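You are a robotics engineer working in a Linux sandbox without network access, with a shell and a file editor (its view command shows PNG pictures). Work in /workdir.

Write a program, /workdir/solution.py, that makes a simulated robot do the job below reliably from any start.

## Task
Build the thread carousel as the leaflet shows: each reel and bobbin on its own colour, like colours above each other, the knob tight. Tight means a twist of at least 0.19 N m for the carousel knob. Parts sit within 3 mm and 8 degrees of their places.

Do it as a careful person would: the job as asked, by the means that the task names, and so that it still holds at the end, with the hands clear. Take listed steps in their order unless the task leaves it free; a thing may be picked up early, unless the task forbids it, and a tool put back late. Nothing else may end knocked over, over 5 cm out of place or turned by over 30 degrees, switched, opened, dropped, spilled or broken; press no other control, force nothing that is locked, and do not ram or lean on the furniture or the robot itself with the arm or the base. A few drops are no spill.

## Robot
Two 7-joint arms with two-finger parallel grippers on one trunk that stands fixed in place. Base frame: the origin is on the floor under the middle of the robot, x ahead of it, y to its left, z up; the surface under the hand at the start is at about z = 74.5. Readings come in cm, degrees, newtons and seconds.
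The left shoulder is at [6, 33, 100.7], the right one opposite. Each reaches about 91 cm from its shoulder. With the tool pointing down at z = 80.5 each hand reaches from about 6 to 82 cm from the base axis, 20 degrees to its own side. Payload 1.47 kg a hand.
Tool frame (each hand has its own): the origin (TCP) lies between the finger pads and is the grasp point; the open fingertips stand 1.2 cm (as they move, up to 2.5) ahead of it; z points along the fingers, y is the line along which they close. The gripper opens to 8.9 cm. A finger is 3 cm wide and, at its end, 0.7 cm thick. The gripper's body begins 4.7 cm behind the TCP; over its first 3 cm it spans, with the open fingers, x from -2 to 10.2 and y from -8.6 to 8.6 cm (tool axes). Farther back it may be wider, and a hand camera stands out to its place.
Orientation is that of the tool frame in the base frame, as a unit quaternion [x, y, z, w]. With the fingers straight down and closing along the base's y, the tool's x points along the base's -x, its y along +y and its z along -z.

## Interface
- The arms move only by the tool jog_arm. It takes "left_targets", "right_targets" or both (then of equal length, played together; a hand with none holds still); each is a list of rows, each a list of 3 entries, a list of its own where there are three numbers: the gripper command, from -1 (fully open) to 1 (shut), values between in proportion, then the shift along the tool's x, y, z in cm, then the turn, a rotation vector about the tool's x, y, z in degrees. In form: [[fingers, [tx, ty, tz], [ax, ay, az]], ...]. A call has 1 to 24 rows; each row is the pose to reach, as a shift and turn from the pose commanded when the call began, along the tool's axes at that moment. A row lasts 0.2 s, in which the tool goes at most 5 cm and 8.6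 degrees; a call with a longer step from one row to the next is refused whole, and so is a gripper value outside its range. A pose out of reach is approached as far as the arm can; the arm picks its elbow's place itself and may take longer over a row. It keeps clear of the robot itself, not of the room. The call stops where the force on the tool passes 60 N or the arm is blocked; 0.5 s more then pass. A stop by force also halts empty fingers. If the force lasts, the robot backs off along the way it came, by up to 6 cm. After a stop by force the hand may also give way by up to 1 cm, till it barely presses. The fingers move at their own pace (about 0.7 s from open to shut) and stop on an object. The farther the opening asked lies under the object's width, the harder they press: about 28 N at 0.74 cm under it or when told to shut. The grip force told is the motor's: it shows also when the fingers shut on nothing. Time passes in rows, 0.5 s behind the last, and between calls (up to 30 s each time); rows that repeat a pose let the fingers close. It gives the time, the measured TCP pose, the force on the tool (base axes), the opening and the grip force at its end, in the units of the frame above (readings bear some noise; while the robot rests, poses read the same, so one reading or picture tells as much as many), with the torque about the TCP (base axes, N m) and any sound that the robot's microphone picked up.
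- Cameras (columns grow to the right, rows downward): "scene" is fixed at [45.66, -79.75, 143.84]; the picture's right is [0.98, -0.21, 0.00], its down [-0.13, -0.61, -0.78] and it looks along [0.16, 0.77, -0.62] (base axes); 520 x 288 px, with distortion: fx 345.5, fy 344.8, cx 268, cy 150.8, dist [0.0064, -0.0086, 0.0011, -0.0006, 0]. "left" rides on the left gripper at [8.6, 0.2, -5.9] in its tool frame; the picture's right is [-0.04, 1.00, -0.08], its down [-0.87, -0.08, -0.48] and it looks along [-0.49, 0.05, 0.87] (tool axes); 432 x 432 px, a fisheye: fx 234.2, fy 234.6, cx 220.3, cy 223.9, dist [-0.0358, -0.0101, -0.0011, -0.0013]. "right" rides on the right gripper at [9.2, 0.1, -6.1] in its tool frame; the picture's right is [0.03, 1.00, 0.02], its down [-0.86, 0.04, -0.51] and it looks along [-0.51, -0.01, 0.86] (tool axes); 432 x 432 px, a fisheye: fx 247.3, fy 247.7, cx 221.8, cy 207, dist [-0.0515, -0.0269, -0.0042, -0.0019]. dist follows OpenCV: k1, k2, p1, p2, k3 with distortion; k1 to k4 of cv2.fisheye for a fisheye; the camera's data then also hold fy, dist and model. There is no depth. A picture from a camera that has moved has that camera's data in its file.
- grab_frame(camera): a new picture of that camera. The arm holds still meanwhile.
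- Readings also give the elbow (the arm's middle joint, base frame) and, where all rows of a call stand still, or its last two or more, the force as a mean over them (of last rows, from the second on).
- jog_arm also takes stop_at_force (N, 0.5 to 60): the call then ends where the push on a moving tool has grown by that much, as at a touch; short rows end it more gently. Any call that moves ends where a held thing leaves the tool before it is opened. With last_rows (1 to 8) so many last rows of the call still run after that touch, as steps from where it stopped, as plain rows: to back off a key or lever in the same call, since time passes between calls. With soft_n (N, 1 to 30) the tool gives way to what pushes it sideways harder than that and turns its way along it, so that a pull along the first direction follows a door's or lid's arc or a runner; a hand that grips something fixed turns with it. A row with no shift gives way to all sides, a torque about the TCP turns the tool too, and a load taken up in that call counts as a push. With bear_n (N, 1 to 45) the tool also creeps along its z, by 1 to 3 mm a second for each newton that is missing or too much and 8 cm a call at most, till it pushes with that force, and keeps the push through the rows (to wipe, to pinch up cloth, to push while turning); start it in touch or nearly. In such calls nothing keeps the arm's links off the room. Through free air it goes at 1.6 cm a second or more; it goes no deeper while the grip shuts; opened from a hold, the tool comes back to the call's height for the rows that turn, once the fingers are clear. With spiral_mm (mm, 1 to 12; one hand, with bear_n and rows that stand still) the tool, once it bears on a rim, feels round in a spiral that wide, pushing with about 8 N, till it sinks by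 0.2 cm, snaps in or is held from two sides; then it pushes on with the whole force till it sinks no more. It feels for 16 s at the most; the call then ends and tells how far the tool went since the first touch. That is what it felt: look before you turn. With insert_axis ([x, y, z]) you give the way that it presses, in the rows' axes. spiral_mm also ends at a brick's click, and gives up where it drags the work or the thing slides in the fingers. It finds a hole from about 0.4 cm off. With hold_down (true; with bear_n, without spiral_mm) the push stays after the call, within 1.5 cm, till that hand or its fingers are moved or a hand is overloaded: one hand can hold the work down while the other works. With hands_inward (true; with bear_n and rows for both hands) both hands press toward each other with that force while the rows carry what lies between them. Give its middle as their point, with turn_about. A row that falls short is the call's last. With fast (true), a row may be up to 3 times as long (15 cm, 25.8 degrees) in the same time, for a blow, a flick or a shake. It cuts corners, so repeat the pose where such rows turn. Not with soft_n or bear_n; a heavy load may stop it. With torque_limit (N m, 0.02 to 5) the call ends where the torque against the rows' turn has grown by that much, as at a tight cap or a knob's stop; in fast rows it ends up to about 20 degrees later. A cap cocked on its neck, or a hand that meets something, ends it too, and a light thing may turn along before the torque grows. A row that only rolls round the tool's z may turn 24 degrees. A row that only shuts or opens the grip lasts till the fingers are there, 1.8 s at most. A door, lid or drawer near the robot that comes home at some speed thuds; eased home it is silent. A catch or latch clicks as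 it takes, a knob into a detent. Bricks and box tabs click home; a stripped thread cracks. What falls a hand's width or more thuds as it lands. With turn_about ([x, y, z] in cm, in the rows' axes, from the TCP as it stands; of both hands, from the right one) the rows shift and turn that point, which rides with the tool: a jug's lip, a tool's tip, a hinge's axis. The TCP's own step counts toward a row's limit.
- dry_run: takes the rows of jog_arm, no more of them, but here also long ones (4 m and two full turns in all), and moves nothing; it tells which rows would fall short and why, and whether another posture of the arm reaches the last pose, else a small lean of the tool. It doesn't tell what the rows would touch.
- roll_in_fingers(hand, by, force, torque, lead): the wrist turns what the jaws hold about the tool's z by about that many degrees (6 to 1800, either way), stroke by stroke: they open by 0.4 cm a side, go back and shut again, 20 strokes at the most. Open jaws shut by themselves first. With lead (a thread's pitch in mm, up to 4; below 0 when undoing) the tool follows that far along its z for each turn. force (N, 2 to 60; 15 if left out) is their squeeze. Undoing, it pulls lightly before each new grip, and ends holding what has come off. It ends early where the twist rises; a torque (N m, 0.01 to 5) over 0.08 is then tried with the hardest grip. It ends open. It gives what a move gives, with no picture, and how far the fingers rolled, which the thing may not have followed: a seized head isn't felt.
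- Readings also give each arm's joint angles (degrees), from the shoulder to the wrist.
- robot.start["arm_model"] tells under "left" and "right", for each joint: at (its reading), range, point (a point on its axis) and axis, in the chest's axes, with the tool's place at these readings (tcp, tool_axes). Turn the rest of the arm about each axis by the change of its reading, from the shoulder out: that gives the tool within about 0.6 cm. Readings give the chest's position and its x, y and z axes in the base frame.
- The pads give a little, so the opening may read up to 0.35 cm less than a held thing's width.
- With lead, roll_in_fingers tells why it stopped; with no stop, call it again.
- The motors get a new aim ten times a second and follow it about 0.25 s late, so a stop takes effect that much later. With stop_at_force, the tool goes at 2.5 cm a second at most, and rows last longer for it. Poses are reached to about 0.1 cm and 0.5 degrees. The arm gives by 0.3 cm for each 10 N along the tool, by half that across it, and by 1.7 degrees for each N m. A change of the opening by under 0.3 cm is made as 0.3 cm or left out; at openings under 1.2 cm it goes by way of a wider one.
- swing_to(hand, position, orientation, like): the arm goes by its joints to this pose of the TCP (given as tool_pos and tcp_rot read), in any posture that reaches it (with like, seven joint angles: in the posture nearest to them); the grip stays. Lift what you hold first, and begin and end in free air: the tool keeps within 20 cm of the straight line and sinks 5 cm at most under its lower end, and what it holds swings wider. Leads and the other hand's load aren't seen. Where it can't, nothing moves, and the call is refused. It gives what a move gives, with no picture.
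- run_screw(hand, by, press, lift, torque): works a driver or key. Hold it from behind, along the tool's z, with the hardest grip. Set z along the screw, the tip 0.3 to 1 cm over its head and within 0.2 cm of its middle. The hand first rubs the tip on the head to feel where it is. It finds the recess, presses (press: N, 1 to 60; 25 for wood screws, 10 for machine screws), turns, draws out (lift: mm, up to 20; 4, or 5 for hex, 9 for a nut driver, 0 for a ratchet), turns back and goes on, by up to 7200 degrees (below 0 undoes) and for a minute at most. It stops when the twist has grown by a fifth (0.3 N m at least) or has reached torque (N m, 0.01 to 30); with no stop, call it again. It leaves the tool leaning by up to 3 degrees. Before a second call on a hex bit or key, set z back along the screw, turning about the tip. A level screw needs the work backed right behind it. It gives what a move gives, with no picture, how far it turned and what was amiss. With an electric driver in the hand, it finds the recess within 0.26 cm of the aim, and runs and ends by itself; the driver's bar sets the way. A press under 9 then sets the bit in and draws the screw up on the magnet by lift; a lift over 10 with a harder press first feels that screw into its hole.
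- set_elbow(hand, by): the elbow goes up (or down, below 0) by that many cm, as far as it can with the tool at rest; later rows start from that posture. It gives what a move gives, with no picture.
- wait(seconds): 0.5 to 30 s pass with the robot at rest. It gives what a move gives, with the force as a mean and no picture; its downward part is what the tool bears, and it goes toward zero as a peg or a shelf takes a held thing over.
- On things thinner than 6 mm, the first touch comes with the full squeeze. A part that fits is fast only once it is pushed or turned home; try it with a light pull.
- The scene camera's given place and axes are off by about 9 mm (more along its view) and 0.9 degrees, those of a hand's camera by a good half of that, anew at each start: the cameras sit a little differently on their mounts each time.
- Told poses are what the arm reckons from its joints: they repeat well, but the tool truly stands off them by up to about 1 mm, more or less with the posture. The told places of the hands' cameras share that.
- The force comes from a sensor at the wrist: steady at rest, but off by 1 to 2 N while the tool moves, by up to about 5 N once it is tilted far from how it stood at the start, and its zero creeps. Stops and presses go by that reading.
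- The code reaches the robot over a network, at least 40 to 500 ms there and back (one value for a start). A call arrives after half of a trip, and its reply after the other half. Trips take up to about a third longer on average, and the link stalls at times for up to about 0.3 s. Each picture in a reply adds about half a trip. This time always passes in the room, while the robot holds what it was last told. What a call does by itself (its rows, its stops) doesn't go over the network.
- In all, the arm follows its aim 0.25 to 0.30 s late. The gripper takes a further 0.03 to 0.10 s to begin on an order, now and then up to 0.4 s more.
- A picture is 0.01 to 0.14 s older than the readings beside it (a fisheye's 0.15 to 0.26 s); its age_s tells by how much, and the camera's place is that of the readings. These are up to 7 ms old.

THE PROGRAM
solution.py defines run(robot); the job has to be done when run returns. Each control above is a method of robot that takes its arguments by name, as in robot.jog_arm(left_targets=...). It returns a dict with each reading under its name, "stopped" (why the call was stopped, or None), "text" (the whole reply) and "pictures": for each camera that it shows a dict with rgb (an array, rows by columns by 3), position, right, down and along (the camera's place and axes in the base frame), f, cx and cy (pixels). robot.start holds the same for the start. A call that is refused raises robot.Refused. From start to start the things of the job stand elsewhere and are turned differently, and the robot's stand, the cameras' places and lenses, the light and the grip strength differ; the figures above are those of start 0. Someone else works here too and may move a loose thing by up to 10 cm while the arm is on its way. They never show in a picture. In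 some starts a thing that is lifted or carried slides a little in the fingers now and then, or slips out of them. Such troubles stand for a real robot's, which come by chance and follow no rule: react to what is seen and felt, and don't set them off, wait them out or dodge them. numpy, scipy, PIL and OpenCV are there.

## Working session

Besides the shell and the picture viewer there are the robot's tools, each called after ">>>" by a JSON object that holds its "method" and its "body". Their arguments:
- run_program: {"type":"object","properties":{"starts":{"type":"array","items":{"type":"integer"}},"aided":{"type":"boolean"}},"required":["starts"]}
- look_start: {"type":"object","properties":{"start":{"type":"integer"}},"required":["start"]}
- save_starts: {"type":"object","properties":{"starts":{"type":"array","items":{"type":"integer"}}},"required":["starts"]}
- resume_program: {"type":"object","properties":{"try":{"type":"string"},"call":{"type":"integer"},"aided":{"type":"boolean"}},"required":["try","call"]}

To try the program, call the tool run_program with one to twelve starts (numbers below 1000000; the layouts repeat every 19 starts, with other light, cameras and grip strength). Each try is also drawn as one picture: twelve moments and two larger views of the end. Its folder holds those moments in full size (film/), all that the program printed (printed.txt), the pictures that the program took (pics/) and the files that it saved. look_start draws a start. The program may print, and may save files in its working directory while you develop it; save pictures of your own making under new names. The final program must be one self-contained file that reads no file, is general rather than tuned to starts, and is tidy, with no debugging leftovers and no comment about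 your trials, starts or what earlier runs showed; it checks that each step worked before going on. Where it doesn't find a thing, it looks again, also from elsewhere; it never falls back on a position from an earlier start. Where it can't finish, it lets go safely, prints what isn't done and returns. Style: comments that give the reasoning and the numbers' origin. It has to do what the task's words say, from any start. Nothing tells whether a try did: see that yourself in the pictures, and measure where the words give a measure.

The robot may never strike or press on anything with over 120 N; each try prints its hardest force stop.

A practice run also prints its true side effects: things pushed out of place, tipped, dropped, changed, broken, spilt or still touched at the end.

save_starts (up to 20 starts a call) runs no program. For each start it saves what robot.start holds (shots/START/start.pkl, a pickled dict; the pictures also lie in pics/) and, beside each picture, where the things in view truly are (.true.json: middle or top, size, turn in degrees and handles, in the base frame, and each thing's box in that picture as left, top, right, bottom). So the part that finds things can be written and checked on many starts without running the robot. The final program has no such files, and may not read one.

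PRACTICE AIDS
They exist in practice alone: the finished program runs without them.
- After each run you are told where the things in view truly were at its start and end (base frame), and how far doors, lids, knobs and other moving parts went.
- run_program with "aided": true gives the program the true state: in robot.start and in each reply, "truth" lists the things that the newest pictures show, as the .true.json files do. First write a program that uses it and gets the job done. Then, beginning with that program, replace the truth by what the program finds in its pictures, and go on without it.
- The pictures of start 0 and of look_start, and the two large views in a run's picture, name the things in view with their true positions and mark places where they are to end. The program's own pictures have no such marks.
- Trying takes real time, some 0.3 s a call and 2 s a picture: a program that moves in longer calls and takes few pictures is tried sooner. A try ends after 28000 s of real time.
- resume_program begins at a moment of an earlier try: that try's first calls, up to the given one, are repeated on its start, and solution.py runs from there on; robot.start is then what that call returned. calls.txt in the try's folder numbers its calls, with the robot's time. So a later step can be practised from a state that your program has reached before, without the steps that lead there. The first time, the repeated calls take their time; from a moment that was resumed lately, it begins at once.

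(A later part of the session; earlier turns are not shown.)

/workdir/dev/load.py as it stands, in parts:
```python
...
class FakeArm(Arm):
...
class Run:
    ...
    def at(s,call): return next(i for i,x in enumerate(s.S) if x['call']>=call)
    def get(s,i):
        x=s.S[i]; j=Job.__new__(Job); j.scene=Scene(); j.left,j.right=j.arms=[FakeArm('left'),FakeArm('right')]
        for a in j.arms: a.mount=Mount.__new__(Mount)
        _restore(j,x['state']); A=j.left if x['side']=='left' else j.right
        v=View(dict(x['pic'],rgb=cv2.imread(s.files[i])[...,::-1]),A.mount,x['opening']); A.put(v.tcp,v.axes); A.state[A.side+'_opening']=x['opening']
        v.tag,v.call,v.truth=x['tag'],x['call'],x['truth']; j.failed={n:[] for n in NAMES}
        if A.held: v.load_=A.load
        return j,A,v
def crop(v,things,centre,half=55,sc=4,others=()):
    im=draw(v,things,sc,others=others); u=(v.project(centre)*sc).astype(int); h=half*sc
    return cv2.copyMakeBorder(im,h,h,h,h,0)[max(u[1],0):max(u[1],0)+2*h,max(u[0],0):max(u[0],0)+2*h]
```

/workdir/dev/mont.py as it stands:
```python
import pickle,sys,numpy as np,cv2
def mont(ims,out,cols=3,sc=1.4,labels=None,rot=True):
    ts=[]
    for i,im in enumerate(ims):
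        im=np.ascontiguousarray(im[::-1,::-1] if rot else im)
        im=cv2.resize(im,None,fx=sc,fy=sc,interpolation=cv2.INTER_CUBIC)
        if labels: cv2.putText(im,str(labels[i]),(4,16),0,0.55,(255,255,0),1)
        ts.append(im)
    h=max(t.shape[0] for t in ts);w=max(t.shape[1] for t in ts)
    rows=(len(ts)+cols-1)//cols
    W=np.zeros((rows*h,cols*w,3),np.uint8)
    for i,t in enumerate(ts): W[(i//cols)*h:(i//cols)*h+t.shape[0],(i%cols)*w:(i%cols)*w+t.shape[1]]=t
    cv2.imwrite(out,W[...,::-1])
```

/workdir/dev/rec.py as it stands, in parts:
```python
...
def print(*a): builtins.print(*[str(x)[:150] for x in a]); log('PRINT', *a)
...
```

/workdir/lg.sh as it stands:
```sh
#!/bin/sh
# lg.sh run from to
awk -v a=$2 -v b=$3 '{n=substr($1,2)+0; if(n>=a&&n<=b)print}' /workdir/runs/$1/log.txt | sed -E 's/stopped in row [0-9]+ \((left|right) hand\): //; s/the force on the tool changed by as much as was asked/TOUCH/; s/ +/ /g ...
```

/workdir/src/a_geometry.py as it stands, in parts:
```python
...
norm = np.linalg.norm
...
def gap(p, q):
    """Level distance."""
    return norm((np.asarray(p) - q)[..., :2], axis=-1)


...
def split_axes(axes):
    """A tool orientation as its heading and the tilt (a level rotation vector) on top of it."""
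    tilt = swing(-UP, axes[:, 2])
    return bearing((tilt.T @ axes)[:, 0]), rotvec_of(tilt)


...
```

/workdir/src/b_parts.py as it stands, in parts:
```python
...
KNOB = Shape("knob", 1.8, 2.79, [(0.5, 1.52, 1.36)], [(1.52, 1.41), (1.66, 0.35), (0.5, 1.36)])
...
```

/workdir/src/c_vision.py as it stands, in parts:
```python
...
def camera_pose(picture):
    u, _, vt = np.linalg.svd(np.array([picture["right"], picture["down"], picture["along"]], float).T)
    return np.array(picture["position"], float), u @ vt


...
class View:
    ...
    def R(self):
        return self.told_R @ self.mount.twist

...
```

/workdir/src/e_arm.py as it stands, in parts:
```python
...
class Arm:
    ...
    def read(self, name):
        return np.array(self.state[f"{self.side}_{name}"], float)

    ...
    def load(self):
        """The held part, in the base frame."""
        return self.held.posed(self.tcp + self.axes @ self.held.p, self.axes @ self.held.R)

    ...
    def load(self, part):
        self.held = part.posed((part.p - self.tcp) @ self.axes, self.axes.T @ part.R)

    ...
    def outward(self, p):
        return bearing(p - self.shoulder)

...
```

View /workdir/start0/pics/000_scene.png

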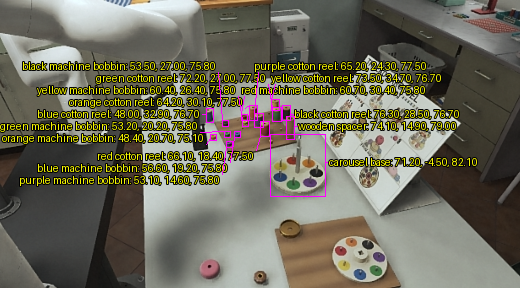

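```bash
cd /workdir && python sm.py 011_start0 012_start2 012_start4 012_start6 012_start13; grep -n "PART" runs/011_start0/log.txt | tail -4; N=$(grep "PART knob" runs/011_start0/log.txt | head -1 | sed -E 's/\[([0-9]+) .*/\1/'); ./lg.sh 011_start0 $N 2000; ls runs/011_start0; python - <<'E'
import pickle
s=pickle.load(open('/workdir/shots/0/start.pkl','rb'))
m=s['arm_model']['right']
print(m.keys() if hasattr(m,'keys') else type(m))
print(m)
E
```

```text
011_start0 1007s: 179 spiral black reel [-0.09,0.23,-2.91] | 299 spiral red bobbin [0.03,0.01,-0.2] | 310!The dish: the way was blocked: stopped in row 5 (right | 330 spiral dish [-0.21,0.07,-3.61] | 346 spiral cushion [-0.35,-0.09,-0.06] | 352 spiral cushion [0.04,-0.02,-1.87] | 354 spiral cushion [-0.49,-0.05,-0.04] | 357 weak deck inse 0.32 | 364 spiral cushion [-0.09,-0.35,-0.05] | 365!The cushion: it does not go on | 368 down cushion | 396 spiral knob [-0.44,0.01,-0.66] | 398!roll None -0.3100000000000023 1020.0 | 399!roll None -0.4900000000000091 900.0 | 400!roll the twist at the wrist rose to the torque asked f | 404!The carousel is built.
012_start2 177s: 64 SHORT | 66 SHORT | 68 SHORT | 69 SHORT | 69!The spacer: jog_arm was refused: row 1 steps farther t | 70 SHORT | 72 SHORT | 74 SHORT | 75 SHORT | 75!The spacer: jog_arm was refused: row 1 steps farther t | 76 SHORT | 78 SHORT | 80 SHORT | 81 SHORT | 81!The spacer: jog_arm was refused: row 1 steps farther t | 82 SHORT | 84 SHORT | 86 SHORT | 87 SHORT | 87!The spacer: jog_arm was refused: row 1 steps farther t | 88 SHORT | 90 SHORT | 92 SHORT | 93 SHORT | 93!The spacer: jog_arm was refused: row 1 steps farther t | 94 SHORT | 96 SHORT | 98 SHORT | 99 SHORT | 99!The spacer: jog_arm was refused: row 1 steps farther t | 100 SHORT | 102 SHORT | 104 SHORT | 105 SHORT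 | 107!The spacer: the jaws shut to 1.5 cm | 108 SHORT | 110 SHORT | 112 SHORT | 112!The spacer: jog_arm was refused: row 2 steps farther t | 112!Stopped: the spacer could not be fitted.
012_start4 894s: 105 spiral green reel [-0.28,0.06,-0.02] | 136 spiral purple reel [-0.32,0.06,-0.01] | 162 down red reel | 176 spiral red reel [-0.15,-0.24,-2.99] | 188 down blue reel | 202 spiral blue reel [-0.21,0.11,-2.99] | 257!The yellow bobbin: it slipped out | 307 down orange bobbin | 334 touch yellow bobbin | 355 down dish | 369 spiral dish [-0.1,-0.38,0.04] | 385 spiral cushion [0.0,-0.07,-0.07] | 401!roll the grip shut on nothing 0.8100000000000023 60.0 | 404 weak knob fit_ 0.11 | 405!The knob is not tight.
012_start6 1202s: 70 weak base inse 0.17 | 108 spiral blue reel [-0.04,-0.03,-2.85] | 125 spiral green reel [-0.09,-0.1,-2.65] | 141 spiral purple reel [-0.09,0.1,-2.69] | 204 spiral deck [-0.02,-0.02,-1.77] | 214!The yellow bobbin: it slipped out | 278 SHORT | 280 SHORT | 282 SHORT | 284 SHORT | 286 SHORT | 288 SHORT | 289!The purple bobbin: it does not go on | 290 SHORT | 291!Setting down: there is no room to set it down | 294 down purple bobbin | 302 SHORT | 304 SHORT | 306 SHORT | 308 SHORT | 310 SHORT | 312 SHORT | 313!The purple bobbin: it does not go on | 314 SHORT | 315!Setting down: there is no room to set it down | 318 down purple bobbin | 326 SHORT | 328 SHORT | 330 SHORT | 332 SHORT | 334 SHORT | 336 SHORT | 337!The purple bobbin: it does not go on | 340 down purple bobbin | 348 SHORT | 350 SHORT | 352 SHORT | 354 SHORT | 356 SHORT | 358 SHORT
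012_start13 376s: 75 SHORT | 77 SHORT | 79 SHORT | 80 SHORT | 82!The spacer: the jaws shut to 1.4 cm | 83 SHORT | 85 SHORT | 87 SHORT | 88 SHORT | 90!The spacer: the jaws shut to 1.4 cm | 91 SHORT | 93 SHORT | 95 SHORT | 96 SHORT | 98!The spacer: the jaws shut to 1.4 cm | 99 SHORT | 101 SHORT | 103 SHORT | 105!The spacer: the jaws shut to 1.4 cm | 106 SHORT | 108 SHORT | 112 SHORT | 114 SHORT | 116 SHORT | 118 SHORT | 120 SHORT | 122 SHORT | 123!The spacer: it does not go on | 126 down spacer | 134 SHORT | 136 SHORT | 138 SHORT | 140 SHORT | 142 SHORT | 144 SHORT | 145!The spacer: it does not go on | 148 down spacer | 156 SHORT | 158 SHORT | 160 SHORT
466:[310 648s] PART dish
499:[334 692s] PART cushion
555:[370 804s] PART cushion
577:[384 827s] PART knob
[384] look 131 fit_part<g
[384] PART knob
[385] r pick.travel [53.68 -36.06 83.37] h7 l0 w4.56 F [0.1 0.2 -0.4] el 128 
[386] look 132 pick<fit_part
[386] track knob 1 sc 0.71 moved [-0.01 0. -0.01] -0.0 at [53.69 -36.04 75.38] tilt 0.0
[387] r pick.lower [53.73 -36.05 77.55] h7 l0 w4.56 F [0.3 0.1 -0.3] el 126 
[388] look 133 pick<fit_part
[388] track knob 1 sc 0.52 moved [0. -0.01 -0.01] -0.0 at [53.69 -36.04 75.37] tilt 0.0
[388] track knob 2 sc 0.61 moved [-0.07 -0.01 -0.09] -0.0 at [53.62 -36.04 75.29] tilt 0.0
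[389] r pick.jaws [53.74 -36.05 77.56] h7 l0 w2.79 F [0.3 0. -0.2] el 126 
[390] r insert.travel [44.79 -3.43 97.94] h7 l0 w2.79 F [0.3 0.2 -0.5] el 130 
[391] look 134 insert<fit_part
[391] load sc 0.43 [-0.12 -0.09 2.28] at [44.65 -3.34 95.66] tilt 0.2 | sc 0.47 [-0.32 -0.08 2.48] at [44.45 -3.38 95.46] tilt 0.4
[391] track deck 1 sc 0.78 moved [-0.02 0.01 0.] -0.0 at [44.71 -3.43 84.96] tilt 0.0
[392] r insert.move [44.82 -3.53 94.08] h7 l0 w2.79 F [0.2 0.1 -0.5] el 129 
[393] look 135 insert<fit_part
[393] load sc 0.53 [-0.21 -0.04 2.29] at [44.61 -3.51 91.79] tilt 0.7 | sc 0.56 [-0.43 -0.04 2.5] at [44.39 -3.54 91.58] tilt 0.8
[393] track deck 2 sc 0.79 moved [0.01 -0.01 -0.01] -0.0 at [44.71 -3.44 84.95] tilt 0.0
[394] r insert.move [44.98 -3.46 93.44] h7 l1 w2.79 F [0.4 0. -0.5] el 129 
[395] r push_home.lower [44.97 -3.45 92.67] h7 l1 w2.79 F [0.2 0.2 0.1] el 129 TOUCH
[396] r insert.push_home [44.57 -3.44 92.04] h7 l1 w2.76 F [0.8 -0.2 -0.3] el 129 bear_n=5 spiral_mm=3 the right tool went since the first touch: [-0.44, 0.01, -0.66] | it sank and bears again, or is held from 
[397] r push_home.lower [44.57 -3.44 92.04] h7 l1 w2.76 F [0.3 -0.2 -0.9] el 129 TOUCH
[398] r fit_part.tighten [44.56 -3.41 91.73] h-113 l0 w4.17 F [0.3 0.2 -0.6] el 129 hand=right by=1800 torque=0.26 lead=1.25 fingers rolled: 1020.0 | strokes: 7
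[398] PRINT roll None -0.3100000000000023 1020.0
[399] r fit_part.tighten [44.58 -3.43 91.55] h-114 l0 w4.17 F [0.5 0.1 -0.4] el 129 hand=right by=1800 torque=0.26 lead=1.25 fingers rolled: 900.0 | strokes: 6
[399] PRINT roll None -0.4900000000000091 900.0
[400] r fit_part.tighten [44.62 -3.41 91.49] h80 l1 w4.17 F [0.3 0.1 -0.3] el 129 hand=right by=1800 torque=0.26 lead=1.25 fingers rolled: 40.0 | strokes: 2 | stopped: the twist at the wrist rose to the torque 
[400] PRINT roll the twist at the wrist rose to the torque asked for -0.5500000000000114 40.0
[401] r let_go.jaws [44.62 -3.41 91.5] h80 l1 w3.48 F [0.3 0. -0.3] el 129 
[402] r let_go.move [44.57 -3.42 95.53] h80 l1 w3.45 F [0.4 0. -0.2] el 129 
[403] look 136 fit_part<g
[404] r run.park [29.89 -46.02 104.31] h14 l0 w3.48 F [0.2 -0.1 -0.2] el 126 
[404] PRINT The carousel is built.
calls.txt
film
film.png
log.txt
pics
printed.txt
shots.pkl
solution.py
states.pkl
dict_keys(['at', 'range', 'point', 'axis', 'slides', 'tcp', 'tool_axes'])
{'at': [34.6, -6.34, -5.77, 119.98, -0.66, 66.33, -150.85], 'range': [[-175.0, 175.0], [-116.0, 118.0], [-175.0, 175.0], [-3.0, 181.0], [-175.0, 175.0], [-95.0, 178.0], [-175.0, 175.0]], 'point': [[6.0, -33.0, 0.0], [6.0, -33.0, 0.0], [3.34, -34.84, 29.12], [7.91, -32.32, 29.7], [38.07, -15.61, 23.05], [38.07, -15.61, 23.05], [44.71, -11.91, 13.35]], 'axis': [[0.0, 0.0, 1.0], [-0.5678, 0.8232, 0.0], [-0.091, -0.0627, 0.9939], [-0.4827, 0.8757, 0.0111], [0.7999, 0.4461, -0.4014], [-0.4868, 0.8735, 0.0006], [-0.0002, 0.0005, -1.0]], 'slides': [False, False, False, False, False, False, False], 'tcp': [44.7, -11.9, -1.63], 'tool_axes': [[-1.0, 0.0003, 0.0002], [0.0003, 1.0, 0.0005], [-0.0002, 0.0005, -1.0]]}
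```

```bash
cd /workdir && ./lg.sh 011_start0 310 384 | cut -c1-200; ./lg.sh 012_start4 356 404 | grep -v "look " | cut -c1-200
```

```text
[310] r insert.travel [59.22 -19.69 83.88] h-130 l0 w3.99 F [-0.1 -0.5 -0.1] el 125 the held thing left the tool
[310] PRINT The dish: the way was blocked: the held thing left the tool; the commanded pose is now the measured one
[310] PART dish
[311] r look_from.travel [61.22 -14.79 93.82] h18 l32 w8.85 F [0.2 -0.1 -0.6] el 129 
[312] look 109 look_from<scan
[313] r look_from.travel [48.58 -15.11 93.82] h23 l32 w8.85 F [0.5 0. -0.5] el 130 
[314] look 110 look_from<scan
[315] r look_from.travel [48.33 -26.73 93.81] h8 l32 w8.85 F [0.2 0.1 -0.5] el 129 
[316] look 111 look_from<scan
[317] r look_from.travel [61.06 -26.59 93.8] h7 l32 w8.85 F [0.2 0. -0.3] el 130 
[318] look 112 look_from<scan
[318] add dish 0.48 [63.13 -24.39 75.74] at [63.13 -24.39 75.74] tilt 0.0
[319] r pick.travel [63.1 -24.34 83.43] h7 l1 w6.96 F [0.2 0. -0.3] el 123 
[320] look 113 pick<fit_part
[320] track dish 1 sc 0.62 moved [0.05 -0. -0.01] -0.0 at [63.17 -24.4 75.72] tilt 0.0
[321] r pick.lower [63.21 -24.45 77.72] h7 l0 w6.96 F [0.1 0. -0.4] el 121 
[322] look 114 pick<fit_part
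[322] track dish 1 sc 0.73 moved [-0.11 -0. -0.] -0.0 at [63.07 -24.4 75.72] tilt 0.0
[322] track dish 2 sc 0.64 moved [-0.09 -0.01 0.01] -0.0 at [63.09 -24.41 75.73] tilt 0.0
[323] r pick.jaws [63.21 -24.45 77.73] h7 l0 w5.16 F [0.3 0.2 -0.1] el 121 
[324] r insert.travel [45.53 -2.87 97.15] h7 l0 w5.16 F [0.3 0. -1.3] el 129 
[325] look 115 insert<fit_part
[325] load sc 0.80 [-0.16 0.02 2.01] at [45.38 -2.92 95.14] tilt 0.8 | sc 0.80 [-0.15 0.03 2.] at [45.39 -2.92 95.14] tilt 1.2
[325] track deck 1 sc 0.81 moved [0.25 -0.04 0.04] 2.1 at [45.71 -2.93 84.85] tilt 0.0
[326] r insert.move [45.89 -2.86 93.51] h7 l1 w5.16 F [0.1 0.2 -1.2] el 129 
[327] look 116 insert<fit_part
[327] load sc 0.74 [-0.14 0. 2.] at [45.72 -2.88 91.51] tilt 0.1 | sc 0.73 [-0.09 0. 1.95] at [45.78 -2.88 91.56] tilt 0.5
[327] track deck 2 sc 0.83 moved [0.05 0.03 0.16] -0.1 at [45.76 -2.91 85.02] tilt 0.0
[328] r insert.move [45.91 -2.85 92.74] h7 l1 w5.16 F [0.3 -0.1 -1.3] el 129 
[329] r push_home.lower [45.98 -2.92 92.08] h7 l1 w5.16 F [0.1 -0.1 -0.1] el 128 TOUCH
[330] r insert.push_home [45.8 -2.82 88.47] h7 l1 w5.16 F [0.4 -0.2 0.] el 128 bear_n=5 spiral_mm=3 the right tool went since the first touch: [-0.21, 0.07, -3.61] | it sank and bears again, or is hel
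[331] r push_home.lower [45.85 -2.81 88.53] h7 l1 w5.16 F [0.1 0.1 -1.1] el 128 
[332] r let_go.jaws [45.85 -2.81 88.53] h7 l1 w5.88 F [0.1 0.2 -0.3] el 128 
[333] r let_go.move [45.84 -2.83 92.55] h7 l1 w5.88 F [0.2 0.2 -0.3] el 128 
[334] look 117 fit_part<g
[334] PART cushion
[335] r pick.travel [43.26 -31.47 83.32] h7 l0 w6.21 F [0.1 0. -0.4] el 130 
[336] look 118 pick<fit_part
[336] track cushion 1 sc 0.57 moved [-0.01 -0.01 -0.] 0.0 at [43.2 -31.52 75.58] tilt 0.0
[337] r pick.lower [43.22 -31.5 77.81] h7 l0 w6.21 F [0.2 0.1 -0.4] el 129 
[338] look 119 pick<fit_part
[338] track cushion 1 sc 0.61 moved [-0.01 -0.03 0.03] 0.0 at [43.19 -31.55 75.62] tilt 0.0
[338] track cushion 2 sc 0.61 moved [0.09 -0.02 0.13] 0.0 at [43.28 -31.53 75.72] tilt 0.0
[339] r pick.jaws [43.2 -31.51 77.73] h7 l0 w4.23 F [0.3 0. -0.3] el 130 
[340] r insert.travel [45.5 -2.87 97.72] h8 l0 w4.17 F [0.1 0.1 -0.5] el 129 
[341] look 120 insert<fit_part
[341] load sc 0.51 [0.09 0.01 2.01] at [45.59 -2.88 95.71] tilt 0.4 | sc 0.61 [0.1 0.01 1.94] at [45.61 -2.88 95.78] tilt 3.9
[341] track deck 1 sc 0.75 moved [0. 0.02 -0.] -0.0 at [45.76 -2.88 85.01] tilt 0.0
[342] r insert.move [45.52 -2.87 93.92] h8 l4 w4.17 F [0.4 0.2 -0.4] el 129 
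[343] look 121 insert<fit_part
[343] load sc 0.59 [0.08 -0.01 1.94] at [45.74 -2.82 91.99] tilt 0.2 | sc 0.58 [0.09 -0.01 1.93] at [45.75 -2.82 92.] tilt 0.5
[343] track deck 2 sc 0.79 moved [-0.01 0.01 -0.04] 0.0 at [45.75 -2.88 84.98] tilt 0.0
[344] r insert.move [45.53 -2.93 93.25] h8 l4 w4.17 F [0.3 0.2 -0.4] el 129 
[345] r push_home.lower [45.61 -2.84 89.75] h8 l4 w4.17 F [0.6 0.1 -0.1] el 129 TOUCH
[346] r insert.push_home [45.23 -2.94 89.66] h7 l3 w4.17 F [-2.9 -4.8 5.7] el 129 bear_n=5 spiral_mm=3 the right tool went since the first touch: [-0.35, -0.09, -0.06]
[347] r insert.move [45.29 -2.75 93.73] h8 l4 w4.17 F [0.2 0.1 -0.5] el 129 
[348] r insert.move [45.51 -2.91 93.97] h8 l4 w4.17 F [0.1 0. -0.5] el 129 
[349] look 122 insert<fit_part
[349] load sc 0.57 [0.1 0.03 1.95] at [45.75 -2.9 92.03] tilt 0.2 | sc 0.58 [0.04 0.03 2.] at [45.7 -2.91 91.97] tilt 0.2
[349] track deck 2 sc 0.54 moved [-0.27 -0.03 -0.08] -0.3 at [45.49 -2.91 84.9] tilt 0.0
[350] r insert.move [45.24 -2.89 93.2] h8 l4 w4.17 F [0.3 -0.2 -0.5] el 129 
[351] r push_home.lower [45.24 -2.96 92.78] h8 l4 w4.17 F [0.1 0.2 -0.5] el 129 TOUCH
[352] r insert.push_home [45.31 -2.98 89.72] h8 l3 w4.17 F [-0.1 -0.1 0.9] el 129 bear_n=5 spiral_mm=3 the right tool went since the first touch: [0.04, -0.02, -1.87] | it sank and bears again, or is 
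[353] r push_home.lower [45.26 -2.95 89.75] h8 l4 w4.17 F [0.3 0.1 0.4] el 129 TOUCH
[354] r insert.push_home [44.76 -3. 89.69] h9 l4 w4.17 F [1.3 -2.7 5.5] el 129 bear_n=5 spiral_mm=3 the right tool went since the first touch: [-0.49, -0.05, -0.04]
[355] r insert.move [44.59 -2.9 93.57] h8 l4 w4.17 F [0.3 0.1 -0.3] el 130 
[356] r insert.move [45.27 -2.93 94.03] h7 l4 w4.17 F [0.1 0.2 -0.2] el 129 
[357] look 123 insert<fit_part
[357] load sc 0.58 [0.1 -0. 1.95] at [45.5 -2.88 92.09] tilt 0.5 | sc 0.57 [0.09 -0.01 1.96] at [45.48 -2.88 92.08] tilt 0.9
[357] track deck 2 sc 0.32 moved [-0.55 -0.06 0.13] -0.5 at [44.94 -2.97 85.03] tilt 0.0
[357] track deck 1 sc 0.65 moved [0.01 0.04 0.03] -0.8 at [44.9 -2.97 84.93] tilt 0.0
[358] r insert.travel [44.64 -3.01 97.76] h7 l4 w4.17 F [0.3 0. -0.5] el 130 
[359] look 124 insert<fit_part
[359] load sc 0.63 [0.1 0.02 1.95] at [44.89 -2.99 95.82] tilt 0.1 | sc 0.64 [0.07 0.02 1.98] at [44.86 -2.99 95.79] tilt 0.6
[359] track deck 1 sc 0.82 moved [0. -0.02 0.] -0.1 at [44.9 -2.99 84.93] tilt 0.0
[360] r insert.move [44.67 -3.02 93.88] h7 l4 w4.17 F [0.1 -0.1 -0.4] el 130 
[361] look 125 insert<fit_part
[361] load sc 0.58 [0.1 0. 1.95] at [44.91 -2.99 91.95] tilt 0.3 | sc 0.58 [0.12 0.01 1.92] at [44.93 -2.99 91.97] tilt 0.3
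[361] track deck 2 sc 0.82 moved [0.01 0.01 0.05] 0.0 at [44.92 -2.98 84.98] tilt 0.0
[362] r insert.move [44.69 -2.98 93.26] h7 l5 w4.17 F [0.1 0.2 -0.3] el 130 
[363] r push_home.lower [44.67 -3. 89.74] h7 l5 w4.17 F [0.6 0.6 -0.3] el 129 TOUCH
[364] r insert.push_home [44.55 -3.35 89.67] h7 l4 w4.17 F [1.1 2.4 3.1] el 129 bear_n=5 spiral_mm=3 the right tool went since the first touch: [-0.09, -0.35, -0.05]
[365] r insert.move [44.53 -3.56 93.76] h7 l4 w4.17 F [0.3 0.2 -0.4] el 130 
[365] PRINT The cushion: it does not go on
[366] r set_down.travel [51.15 -26.52 81.34] h7 l5 w4.17 F [0.2 0.1 -0.5] el 129 
[367] look 126 set_down<recover
[367] load sc 0.63 [0.08 0.04 1.96] at [51.39 -26.52 79.39] tilt 0.7 | sc 0.64 [0.04 0.04 2.] at [51.35 -26.53 79.35] tilt 1.3
[368] r set_down.lower [51.26 -26.46 77.81] h7 l4 w4.17 F [0.4 0.1 -0.3] el 128 TOUCH
[369] r let_go.jaws [51.26 -26.46 77.81] h7 l4 w5.76 F [0.4 0.2 -0.3] el 128 
[370] r let_go.move [51.2 -26.52 81.8] h7 l4 w5.76 F [0.1 0.1 -0.2] el 129 
[370] add cushion 0.00 [51.47 -26.48 75.56] at [51.47 -26.48 75.56] tilt 0.0
[370] PART cushion
[371] r pick.travel [51.5 -26.42 83.4] h7 l0 w6.09 F [0.2 0.1 -0.2] el 129 
[372] look 127 pick<fit_part
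[372] track cushion 1 sc 0.63 moved [-0.09 0.04 -0.] -0.0 at [51.38 -26.44 75.56] tilt 0.0
[373] r pick.lower [51.36 -26.52 77.75] h7 l0 w6.09 F [0.2 0.3 -0.2] el 127 
[374] look 128 pick<fit_part
[374] track cushion 1 sc 0.60 moved [-0.05 -0.02 0.04] 0.0 at [51.33 -26.46 75.6] tilt 0.0
[374] track cushion 2 sc 0.65 moved [0.11 -0. 0.18] 0.0 at [51.49 -26.44 75.74] tilt 0.0
[375] r pick.jaws [51.36 -26.52 77.77] h7 l0 w4.17 F [0.3 0.1 -0.1] el 127 
[376] r insert.travel [44.66 -3.1 97.92] h7 l0 w4.17 F [0.2 0.1 -0.5] el 130 
[377] look 129 insert<fit_part
[377] load sc 0.53 [0.18 0. 2.04] at [44.84 -3.07 95.88] tilt 0.3 | sc 0.60 [0.18 -0. 1.99] at [44.83 -3.06 95.93] tilt 4.0
[377] track deck 1 sc 0.70 moved [-0.2 -0.43 0.01] -1.7 at [44.72 -3.41 84.99] tilt 0.0
[378] r insert.move [44.57 -3.39 94.08] h7 l0 w4.17 F [0. 0. -0.4] el 129 
[379] look 130 insert<fit_part
[379] load sc 0.56 [0.17 0.05 2.02] at [44.74 -3.41 92.06] tilt 1.3 | sc 0.60 [0.18 0.05 2.02] at [44.75 -3.41 92.06] tilt 3.5
[379] track deck 2 sc 0.78 moved [0.01 -0.03 -0.03] -0.0 at [44.72 -3.44 84.96] tilt 0.0
[380] r insert.move [44.49 -3.38 93.36] h8 l1 w4.17 F [0.2 0. -0.4] el 130 
[381] r push_home.lower [44.53 -3.41 89.7] h7 l1 w4.17 F [0.1 -0.1 0.4] el 129 TOUCH
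[382] r let_go.jaws [44.51 -3.51 89.7] h7 l1 w4.95 F [0.2 0.2 -0.3] el 129 
[383] r let_go.move [44.51 -3.46 93.69] h7 l1 w4.95 F [0.1 0.1 -0.3] el 130 
[384] look 131 fit_part<g
[384] PART knob
[356] r let_go.jaws [49.55 -46.12 78.21] h-45 l21 w6.83 F [0.1 -0.2 -1.1] el 125 
[357] r let_go.move [49.47 -46.1 82.19] h-45 l21 w6.83 F [0. 0. -1.2] el 127 
[357] PART dish
[358] r pick.travel [49.5 -46.1 84.26] h-45 l0 w7.12 F [-0.3 -0.3 -1.3] Tz -0.02 el 124 
[359] track dish 1 sc 0.64 moved [0.06 0.03 -0.] -0.0 at [49.57 -46.05 75.75] tilt 0.0
[360] r pick.lower [49.59 -46.13 77.69] h-45 l0 w7.12 F [-0.2 -0.3 -1.3] Tz -0.02 el 122 
[361] track dish 1 sc 0.58 moved [-0.01 -0.01 0.] -0.0 at [49.55 -46.06 75.75] tilt 0.0
[361] track dish 2 sc 0.61 moved [-0.01 -0. 0.] -0.0 at [49.55 -46.05 75.75] tilt 0.0
[362] r pick.jaws [49.59 -46.12 77.7] h-45 l0 w5.32 F [-0.1 -0.2 -1.2] Tz -0.02 el 122 
[363] r insert.travel [48.2 -0.55 98.11] h-45 l0 w5.32 F [-0.3 -0.4 -2.1] Tz -0.02 el 126 
[364] load sc 0.57 [-0.09 0.01 1.95] at [48.13 -0.5 96.16] tilt 1.0 | sc 0.63 [-0.31 0.02 2.3] at [47.97 -0.35 95.81] tilt 0.7
[364] track deck 1 sc 0.85 moved [-0.1 -0.05 0.] -0.1 at [47.9 -0.68 85.85] tilt 0.0
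[365] r insert.move [47.97 -0.75 94.58] h-45 l1 w5.32 F [-0.1 -0.2 -2.1] Tz -0.02 el 125 
[366] load sc 0.54 [-0.12 -0.02 1.96] at [47.93 -0.66 92.62] tilt 0.6 | sc 0.63 [-0.26 -0.01 2.23] at [47.83 -0.56 92.35] tilt 0.9
[366] track deck 2 sc 0.85 moved [0. 0.01 0.] 0.1 at [47.91 -0.67 85.85] tilt 0.0
[367] r insert.move [47.92 -0.77 93.85] h-45 l1 w5.32 F [-0.4 0. -2.1] Tz -0.02 el 125 
[368] r push_home.lower [47.95 -0.74 93.24] h-45 l2 w5.32 F [-0.2 -0.4 -2.4] Tz -0.02 el 125 TOUCH
[369] r insert.push_home [47.83 -1.07 89.61] h-44 l2 w5.2 F [1.1 2.4 1.4] Tz -0.03 el 124 bear_n=5 spiral_mm=3 the right tool went since the first touch: [-0.1, -0.38, 0.04]
[370] r push_home.lower [47.84 -1.07 89.6] h-45 l2 w5.2 F [0.3 1. 4.] Tz -0.02 el 124 
[371] r let_go.jaws [47.85 -1.06 89.6] h-45 l2 w6.04 F [-0.1 -0.3 -1.1] Tz -0.02 el 124 
[372] r let_go.move [47.8 -1.21 93.24] h-45 l2 w6.04 F [-0.3 -0.5 -1.4] Tz -0.02 el 125 
[373] track deck 1 sc 0.82 moved [-0.13 -0.17 -0.] -0.3 at [47.77 -0.84 85.85] tilt 0.0
[373] track dish 1 sc 0.57 moved [-0.01 -0.01 -0.] 0.0 at [47.76 -0.85 87.66] tilt 0.0
[373] PART cushion
[374] r pick.travel [44.62 -36.1 84.03] h-45 l0 w6.04 F [0.1 -0.1 -1.3] Tz -0.02 el 125 
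[375] track cushion 1 sc 0.71 moved [0.01 0.01 -0.] -0.0 at [44.77 -36.14 76.35] tilt 0.0
[376] r pick.lower [44.8 -36.12 78.58] h-45 l0 w6.04 F [0. -0.5 -1.1] Tz -0.02 el 124 
[377] track cushion 1 sc 0.69 moved [-0.01 -0.02 0.] 0.0 at [44.76 -36.16 76.35] tilt 0.0
[377] track cushion 2 sc 0.70 moved [-0.01 -0.01 0.] 0.0 at [44.77 -36.15 76.35] tilt 0.0
[378] r pick.jaws [44.8 -36.13 78.59] h-45 l0 w4.4 F [0. -0.3 -0.9] Tz -0.03 el 124 
[379] r insert.travel [47.69 -0.86 99.19] h-45 l0 w4.4 F [-0.3 -0.3 -1.1] Tz -0.03 el 126 
[380] load sc 0.55 [-0.01 -0.03 2.23] at [47.71 -0.83 96.96] tilt 0.2 | sc 0.68 [0.03 -0.03 2.13] at [47.74 -0.86 97.06] tilt 3.5
[380] track deck 1 sc 0.79 moved [0.02 0.03 -0.] 0.0 at [47.8 -0.81 85.85] tilt 0.0
[381] r insert.move [47.65 -0.69 95.27] h-45 l3 w4.4 F [-0.2 -0.4 -1.2] Tz -0.02 el 126 
[382] load sc 0.62 [0.04 -0. 2.14] at [47.77 -0.82 93.14] tilt 0.4 | sc 0.63 [0.04 -0. 2.15] at [47.77 -0.82 93.13] tilt 1.5
[382] track deck 2 sc 0.82 moved [-0.01 -0.01 -0.] -0.0 at [47.79 -0.82 85.85] tilt 0.0
[383] r insert.move [47.66 -0.7 94.62] h-45 l4 w4.4 F [-0.1 -0.2 -1.4] Tz -0.02 el 126 
[384] r push_home.lower [47.67 -0.74 94.08] h-45 l3 w4.4 F [-0.1 -0.3 -1.2] Tz -0.03 el 126 TOUCH
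[385] r insert.push_home [47.73 -0.86 90.82] h-45 l3 w4.4 F [0.1 -3.7 5.4] Tz -0.03 el 125 bear_n=5 spiral_mm=3 the right tool went since the first touch: [0.0, -0.07, -0.07]
[386] r push_home.lower [47.73 -0.86 90.82] h-45 l3 w4.4 F [0.9 -3.6 6.9] Tz -0.02 el 125 
[387] r let_go.jaws [47.71 -0.88 90.82] h-45 l3 w5.12 F [0. -0.3 -1.2] Tz -0.03 el 125 
[388] r let_go.move [47.56 -0.78 94.37] h-45 l3 w5.12 F [0. -0.3 -1.3] Tz -0.02 el 126 
[389] track deck 1 sc 0.84 moved [0.08 -0.13 -0.] -1.3 at [47.87 -0.95 85.85] tilt 0.0
[389] track cushion 1 sc 0.53 moved [-0.02 -0.06 -0.] -0.0 at [47.84 -1.01 88.72] tilt 0.0
[389] PART knob
[390] r pick.travel [60.33 -35.46 84.06] h-45 l0 w4.73 F [-0.1 -0.2 -1.3] Tz -0.03 el 121 
[391] track knob 1 sc 0.72 moved [-0.03 0.04 -0.] -0.0 at [60.34 -35.45 76.94] tilt 0.0
[392] r pick.lower [60.34 -35.5 79.15] h-45 l0 w4.73 F [-0.2 -0.3 -1.] Tz -0.03 el 119 
[393] track knob 1 sc 0.51 moved [0.07 -0.06 -0.] 0.0 at [60.41 -35.51 76.94] tilt 0.0
[393] track knob 2 sc 0.60 moved [-0. 0. -0.] -0.0 at [60.34 -35.45 76.94] tilt 0.0
[394] r pick.jaws [60.34 -35.49 79.17] h-45 l0 w2.87 F [0. -0.3 -0.8] Tz -0.03 el 119 
[395] r insert.travel [47.86 -0.9 98.86] h-45 l0 w2.87 F [-0.1 -0.4 -1.2] Tz -0.02 el 126 
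[396] load sc 0.50 [-0.09 -0.01 2.23] at [47.8 -0.83 96.63] tilt 0.4 | sc 0.61 [-0.47 -0.01 2.69] at [47.53 -0.55 96.17] tilt 0.4
[396] track deck 1 sc 0.83 moved [0. 0.04 -0.] 0.1 at [47.87 -0.91 85.85] tilt 0.0
[397] r insert.move [48.2 -1.25 95.66] h-45 l1 w2.87 F [0.1 -0.4 -1.2] Tz -0.03 el 125 
[398] load sc 0.62 [-0.46 -0.01 2.69] at [47.88 -0.88 92.98] tilt 0.2 | sc 0.61 [-0.48 -0.01 2.7] at [47.87 -0.87 92.96] tilt 0.5
[398] track deck 2 sc 0.84 moved [0. -0.01 -0.] -0.0 at [47.87 -0.92 85.85] tilt 0.0
[399] r insert.move [48.24 -1.3 94.97] h-45 l0 w2.87 F [0. -0.3 -1.2] Tz -0.03 el 125 
[400] r push_home.lower [48.14 -1.28 93.97] h-45 l1 w2.87 F [-0.1 -0.5 -0.5] Tz -0.03 el 125 TOUCH
[401] r fit_part.tighten [48.38 -1.19 94.78] h75 l1 w0.0 F [0.1 -0.6 -1.2] Tz -0.03 el 119 hand=right by=1800 torque=0.26 lead=1.25 heard: thud | fingers rolled: 60.0 | strokes: 1 | stopped: the grip 
[401] PRINT roll the grip shut on nothing 0.8100000000000023 60.0
[402] r let_go.jaws [48.38 -1.19 94.78] h75 l1 w3.6 F [-0.1 -0.6 -1.3] Tz -0.03 el 119 
[403] r let_go.move [48.33 -1.18 98.87] h75 l1 w3.6 F [-0.2 -0.4 -1.2] Tz -0.03 el 120 
[404] track deck 1 sc 0.86 moved [-0.02 -0.01 -0.] 0.1 at [47.85 -0.94 85.85] tilt 0.0
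[404] track knob 1 sc 0.11 moved [0.13 0.2 -0.] 0.0 at [47.98 -0.74 90.53] tilt 0.0
```

```bash
cd /workdir && cat > dev/t_j.py <<'E'
import pickle,sys,numpy as np
exec(open('/workdir/dev/load.py').read())
r=sys.argv[1]; a,b=int(sys.argv[2]),int(sys.argv[3]); R=Run(r); last=None
for i,x in enumerate(R.S):
    if a<=x['call']<=b and (last is None or np.abs(x['joints']-last)[:6].max()>12):
        last=x['joints']; e,Rm=camera_pose(x['pic']); ax=Rm@x['mount'][1].T; p=e-ax@x['mount'][0]; h,t=split_axes(ax); A=FakeArm(x['side'])
        print(x['call'],x['side'][0],x['tag'][:22],p.round(),f'h{h:.0f} l{norm(t):.0f} out {A.outward(p-24.7*ax[:,2]):.0f} r{gap(p-24.7*ax[:,2],A.shoulder):.0f}',x['joints'].round().astype(int))
E
python dev/t_j.py 012_start2 0 72; python dev/t_j.py 012_start13 50 85;  python dev/t_j.py 012_start6 190 282
```

```text
3 r look_from<calibrate [ 58.  -6. 101.] h27 l32 out 27 r46 [ 50   2 -24 121   2  25  -2]
5 r look_from<calibrate [63. -8. 95.] h151 l0 out 23 r62 [  31   32  -10   77    6   72 -131]
7 r look_from<calibrate [ 64. -16.  94.] h77 l25 out 7 r56 [ 24  21 -17  99  35  56 -87]
9 r look_from<calibrate [ 53. -15.  95.] h21 l45 out 21 r32 [ 36  -8  -8 151  35 -10 -30]
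11 r look_from<calibrate [ 65. -11. 105.] h21 l15 out 21 r57 [  0  20  26  84 -10  63   6]
13 r look_from<calibrate [61. -7. 94.] h-34 l25 out 35 r56 [ 21  22  13  98 -34  56  86]
15 r look_from<calibrate [ 65. -13.  95.] h-109 l0 out 19 r62 [ 14  30   6  79  -4  71 130]
17 r look_from<scan [ 70. -23.  94.] h9 l32 out 9 r52 [-13  19  22 112 -17  19  12]
21 r look_from<scan [ 56. -43.  94.] h-12 l32 out -11 r38 [-28  -6  17 143   4  11  -3]
23 r look_from<scan [ 56. -25.  94.] h10 l32 out 9 r37 [-13  -7  23 143  12  12  -9]
25 r look_from<scan [ 41. -23.  94.] h16 l32 out 15 r23 [  1 -41  19 168  30  22 -21]
27 r look_from<scan [ 41. -39.  94.] h-10 l32 out -11 r22 [-20 -43  14 170  23  21 -16]
30 l look_from<calibrate [61. -9. 95.] h-166 l0 out -37 r69 [  47   53  -23   44   19   86 -135]
32 l look_from<calibrate [65. -4. 94.] h-91 l25 out -24 r65 [ 42  42 -27  70  45  68 -84]
34 l look_from<calibrate [54. -2. 94.] h-36 l45 out -36 r42 [ 71  12 -27 125  70  -2 -61]
36 l look_from<calibrate [ 64.  -9. 105.] h-36 l15 out -36 r66 [ 53  50 -45  42  36  81 -11]
38 l look_from<calibrate [ 60. -12.  94.] h19 l25 out -48 r66 [ 80  58 -63  67  32  64  49]
40 l look_from<calibrate [63. -6. 94.] h94 l0 out -34 r69 [ 52  62 -56  39  47  94 115]
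42 l look_from<scan [72. 11. 94.] h-18 l32 out -18 r56 [ 59  37 -49  97  50  31 -31]
44 l look_from<scan [74. 32. 94.] h-1 l32 out -1 r54 [ 47  36 -54 101  53  31 -34]
46 l look_from<scan [59. 23. 93.] h-11 l32 out -11 r40 [102  11 -89 136  35  14 -26]
48 l look_from<scan [58. 39. 94.] h7 l32 out 7 r39 [  99   12 -103  138   37   15  -28]
50 l look_from<scan [44. 36. 94.] h4 l32 out 4 r24 [ 138   45 -135  162   61   31  -42]
52 l look_from<scan [44. 16. 94.] h-24 l32 out -25 r29 [ 152   40 -124  154   66   32  -46]
54 l draw_base_near<run [60. -6. 89.] h-39 l45 out -34 r49 [ 82  38 -49 108 100  19 -79]
63 l look_from<look_at_caro [43. -2. 95.] h-43 l32 out -44 r38 [ 168  -20 -108  112  137  -36 -140]
65 l pick<fit_part [56.  5. 91.] h-44 l14 out -27 r52 [ 175  -70  -92   69  104  -82 -159]
50 l look_from<scan [43. 36. 93.] h4 l32 out 4 r24 [ -9 -36   7 168  11  16  -8]
52 l look_from<scan [44. 16. 93.] h-24 l32 out -24 r28 [ 14 -26  12 160  16  13 -11]
54 l draw_base_near<run [50.  3. 89.] h-39 l45 out -33 r36 [ 163  -15 -123  146   24  -22  -31]
63 l look_from<look_at_caro [44. -1. 95.] h-42 l32 out -42 r38 [ 160  -34  -93  114  116  -47 -125]
65 l draw_base_near<run [46.  2. 88.] h-40 l45 out -36 r34 [150 -32 -96 144  58 -36 -68]
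74 l look_from<look_at_caro [43. -1. 95.] h-43 l32 out -43 r37 [ 156  -36  -87  118  111  -49 -121]
76 l pick<fit_part [61. 26. 89.] h-38 l6 out -6 r53 [ 157  -79  -83   65   97  -95 -175]
192 r pick<fit_part [ 75. -26.  84.] h-143 l0 out 6 r69 [-150  -66  126   55   49   78  130]
198 r insert<fit_part [ 52. -15.  98.] h83 l0 out 22 r50 [-121   -6  142  109    4   67  -64]
210 r pick<fit_part [55. 15. 84.] h82 l0 out 45 r68 [-119  -55  150   61   26   70  -49]
216 r pick<fit_part [53. 20. 84.] h90 l0 out 48 r70 [-119  -63  151   47   27   76  -51]
221 r insert<fit_part [58. -6. 94.] h24 l0 out 27 r58 [-111  -33  126   91   28   70  -14]
230 r pick<fit_part [58. 10. 84.] h15 l0 out 40 r68 [-116  -59  135   62   39   73    8]
235 r insert<fit_part [50. -9. 94.] h-123 l0 out 28 r50 [-79 -43  90 111  45  75 120]
245 l pick<fit_part [61. 27. 84.] h-75 l0 out -6 r56 [ 142  -38 -127  104  -36   57  -46]
250 l insert<fit_part [49. -5. 94.] h-174 l0 out -42 r58 [ 170  -46 -107   90  -45   78 -105]
259 l pick<fit_part [55. 30. 84.] h-150 l0 out -4 r49 [ 116  -43 -104  120  -50   59 -112]
265 l insert<fit_part [56. -3. 94.] h54 l1 out -36 r61 [ 175  -45 -118   80  -40   78  112]
274 l pick<fit_part [61. 30. 84.] h53 l0 out -3 r55 [ 130  -44 -116  105  -45   61   84]
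279 l insert<fit_part [54. -7. 94.] h-54 l0 out -40 r62 [175 -65 -92  74 -66  96  16]
```

```bash
cd /workdir && grep -E "^\[(278|280|282|290) " runs/012_start6/log.txt | cut -c1-420; grep -E "^\[(64|66|68) " runs/012_start2/log.txt | cut -c1-420; sed -n 278,280p runs/012_start6/calls.txt | cut -c1-300; ./lg.sh 012_start4 95 110 | grep -v "look "| cut -c1-220
```

```text
[278 691s]    l insert.travel [53.68 -6.57 94.5 ] h-54 l0 w1.91 F [-0.6  0.2 -0.4] Tz 0.04 el 113 j7 16 left hand out of reach, approached as far as the arm can: row 16 (row 16: joint 1 at its end (1 is at the shoulder); short by 2.0 
[280 693s]    l insert.move [53.76 -6.59 94.41] h-54 l0 w1.91 F [-0.3  0.2 -0.4] Tz 0.03 el 113 j7 16 left hand out of reach, approached as far as the arm can: row 1 (row 1: joint 1 at its end (1 is at the shoulder); short by 1.6 cm
[282 695s]    l insert.move [53.76 -6.6  94.27] h-54 l0 w1.91 F [-0.4  0.  -0.4] Tz 0.03 el 113 j7 16 left hand out of reach, approached as far as the arm can: row 1 (row 1: joint 1 at its end (1 is at the shoulder); short by 1.5 cm
[290 703s]    l set_down.travel [53.6  -7.07 94.14] h-53 l0 w1.91 F [-0.4  0.  -0.2] Tz 0.03 el 112 j7 18 left hand out of reach, approached as far as the arm can: row 1 (row 1: joint 1 at its end (1 is at the shoulder); short by 0.6 cm
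[64 133s]    l pick.travel [56.23  5.11 90.84] h-44 l14 w4.48 F [-0.3 -1.1 -0.7] Tz 0.03 el 111 j7 -159 left hand out of reach, approached as far as the arm can: row 7 (row 7: joint 1 at its end (1 is at the shoulder); short by 3.0 cm
[66 134s]    l pick.lower [56.33  5.16 90.85] h-44 l14 w4.48 F [ 0.1 -1.  -0.7] Tz 0.03 el 110 j7 -159 left hand out of reach, approached as far as the arm can: row 1 (row 1: joint 1 at its end (1 is at the shoulder); short by 3.8 cm
[68 136s]    l pick.move [56.77  5.53 90.72] h-43 l14 w4.48 F [-0.3 -1.1 -0.4] Tz 0.05 el 109 j7 -158 left hand out of reach, approached as far as the arm can: row 4 (row 4: joint 1 at its end (1 is at the shoulder); short by 0.3 cm
278 690.9 s jog_arm
279 691.4 s grab_frame
280 692.9 s jog_arm
[95] track green reel 1 sc 0.78 moved [-0.05 -0.07 0.] 0.0 err [0.03 0.06 -0.04] tilt 0.0/0
[96] l pick.lower [67.92 31.58 81.51] h-120 l0 w4.85 F [0.6 0.4 0.2] el 117 
[97] track green reel 1 sc 0.73 moved [0.04 0.04 0.] 0.0 err [0.07 0.09 -0.04] tilt 0.0/0
[97] track green reel 2 sc 0.74 moved [0.03 0.03 0.] 0.0 err [0.06 0.08 -0.04] tilt 0.0/0
[98] l pick.jaws [67.93 31.57 81.54] h-120 l0 w2.96 F [0.5 0.6 0.3] el 117 
[99] l insert.travel [46.68 -6.14 90.41] h-138 l0 w2.96 F [0.2 0.4 0.3] el 124 
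[100] load sc 0.69 [-0.26 0. 3.29] err [0.29 0.23 0.02] tilt 0.4/0 | sc 0.69 [-0.29 0. 3.32] err [0.3 0.24 -0.01] tilt 0.5/0
[100] track base 1 sc 0.83 moved [-0.06 0.05 0.] 0.1 err [0.16 0.13 0.03] tilt 0.0/0
[101] l insert.move [46.5 -6.32 86.63] h-138 l0 w2.96 F [0.2 0.6 0.] el 123 
[102] load sc 0.67 [-0.26 0.03 3.31] err [0.28 0.18 0.02] tilt 0.4/0 | sc 0.75 [0.2 0.03 3.07] err [-0.07 -0.13 0.26] tilt 0.4/0
[102] track base 2 sc 0.85 moved [-0.02 -0.01 0.] -0.0 err [0.14 0.12 0.03] tilt 0.0/0
[103] l insert.move [46.55 -6.43 85.97] h-138 l0 w2.96 F [0.3 0.2 0.] el 123 
[104] l push_home.lower [46.59 -6.24 83.92] h-138 l0 w2.96 F [1.5 1. -0.3] el 122 TOUCH
[105] l insert.push_home [46.31 -6.18 82.37] h-138 l1 w2.96 F [2.3 1.5 5.2] el 122 bear_n=5 spiral_mm=3 the left tool went since the first touch: [-0.28, 0.06, -0.02]
[106] l push_home.lower [46.29 -6.21 82.38] h-138 l0 w2.96 F [1.7 2.2 7.2] el 122 
[107] l let_go.jaws [46.29 -6.2 82.38] h-138 l0 w3.76 F [0.5 0.6 0.3] el 122 
[108] l let_go.move [46.08 -6.27 85.9] h-138 l0 w3.76 F [0.6 0.5 0.] el 123 
[109] track base 1 sc 0.86 moved [-0.16 -0.02 0.] -1.6 err [0.08 0.1 0.03] tilt 0.0/0
[109] track green reel 1 sc 0.67 moved [-0.09 -0.05 0.] -0.0 err [0.09 0.02 -0.03] tilt 0.0/0
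[109] PART black reel
[110] l pick.travel [71.51 20.39 85.41] h-113 l0 w4.88 F [0.4 0.2 0.1] el 114 
```

```bash
cd /workdir && cat > dev/t_k.py <<'E'
exec(open('/workdir/dev/load.py').read())
ims=[]
for r,calls in (('011_start0',(386,388,391,325,377)),('012_start4',(391,393,396,364,380))):
    R=Run(r)
    for c in calls:
        j,A,v=R.get(R.at(c))
        t=A.load if A.held else j.scene.loose[(KNOB,None)]
        ims.append(crop(v,[t],t.p,60 if t.shape is not KNOB else 40,3 if t.shape is not KNOB else 4))
ims=[cv2.resize(i,(340,340)) for i in ims]
cv2.imwrite('/workdir/dev/o.png',np.vstack([np.hstack(ims[:5]),np.hstack(ims[5:])])[...,::-1])
E
python dev/t_k.py
```

```text
(no output)
```

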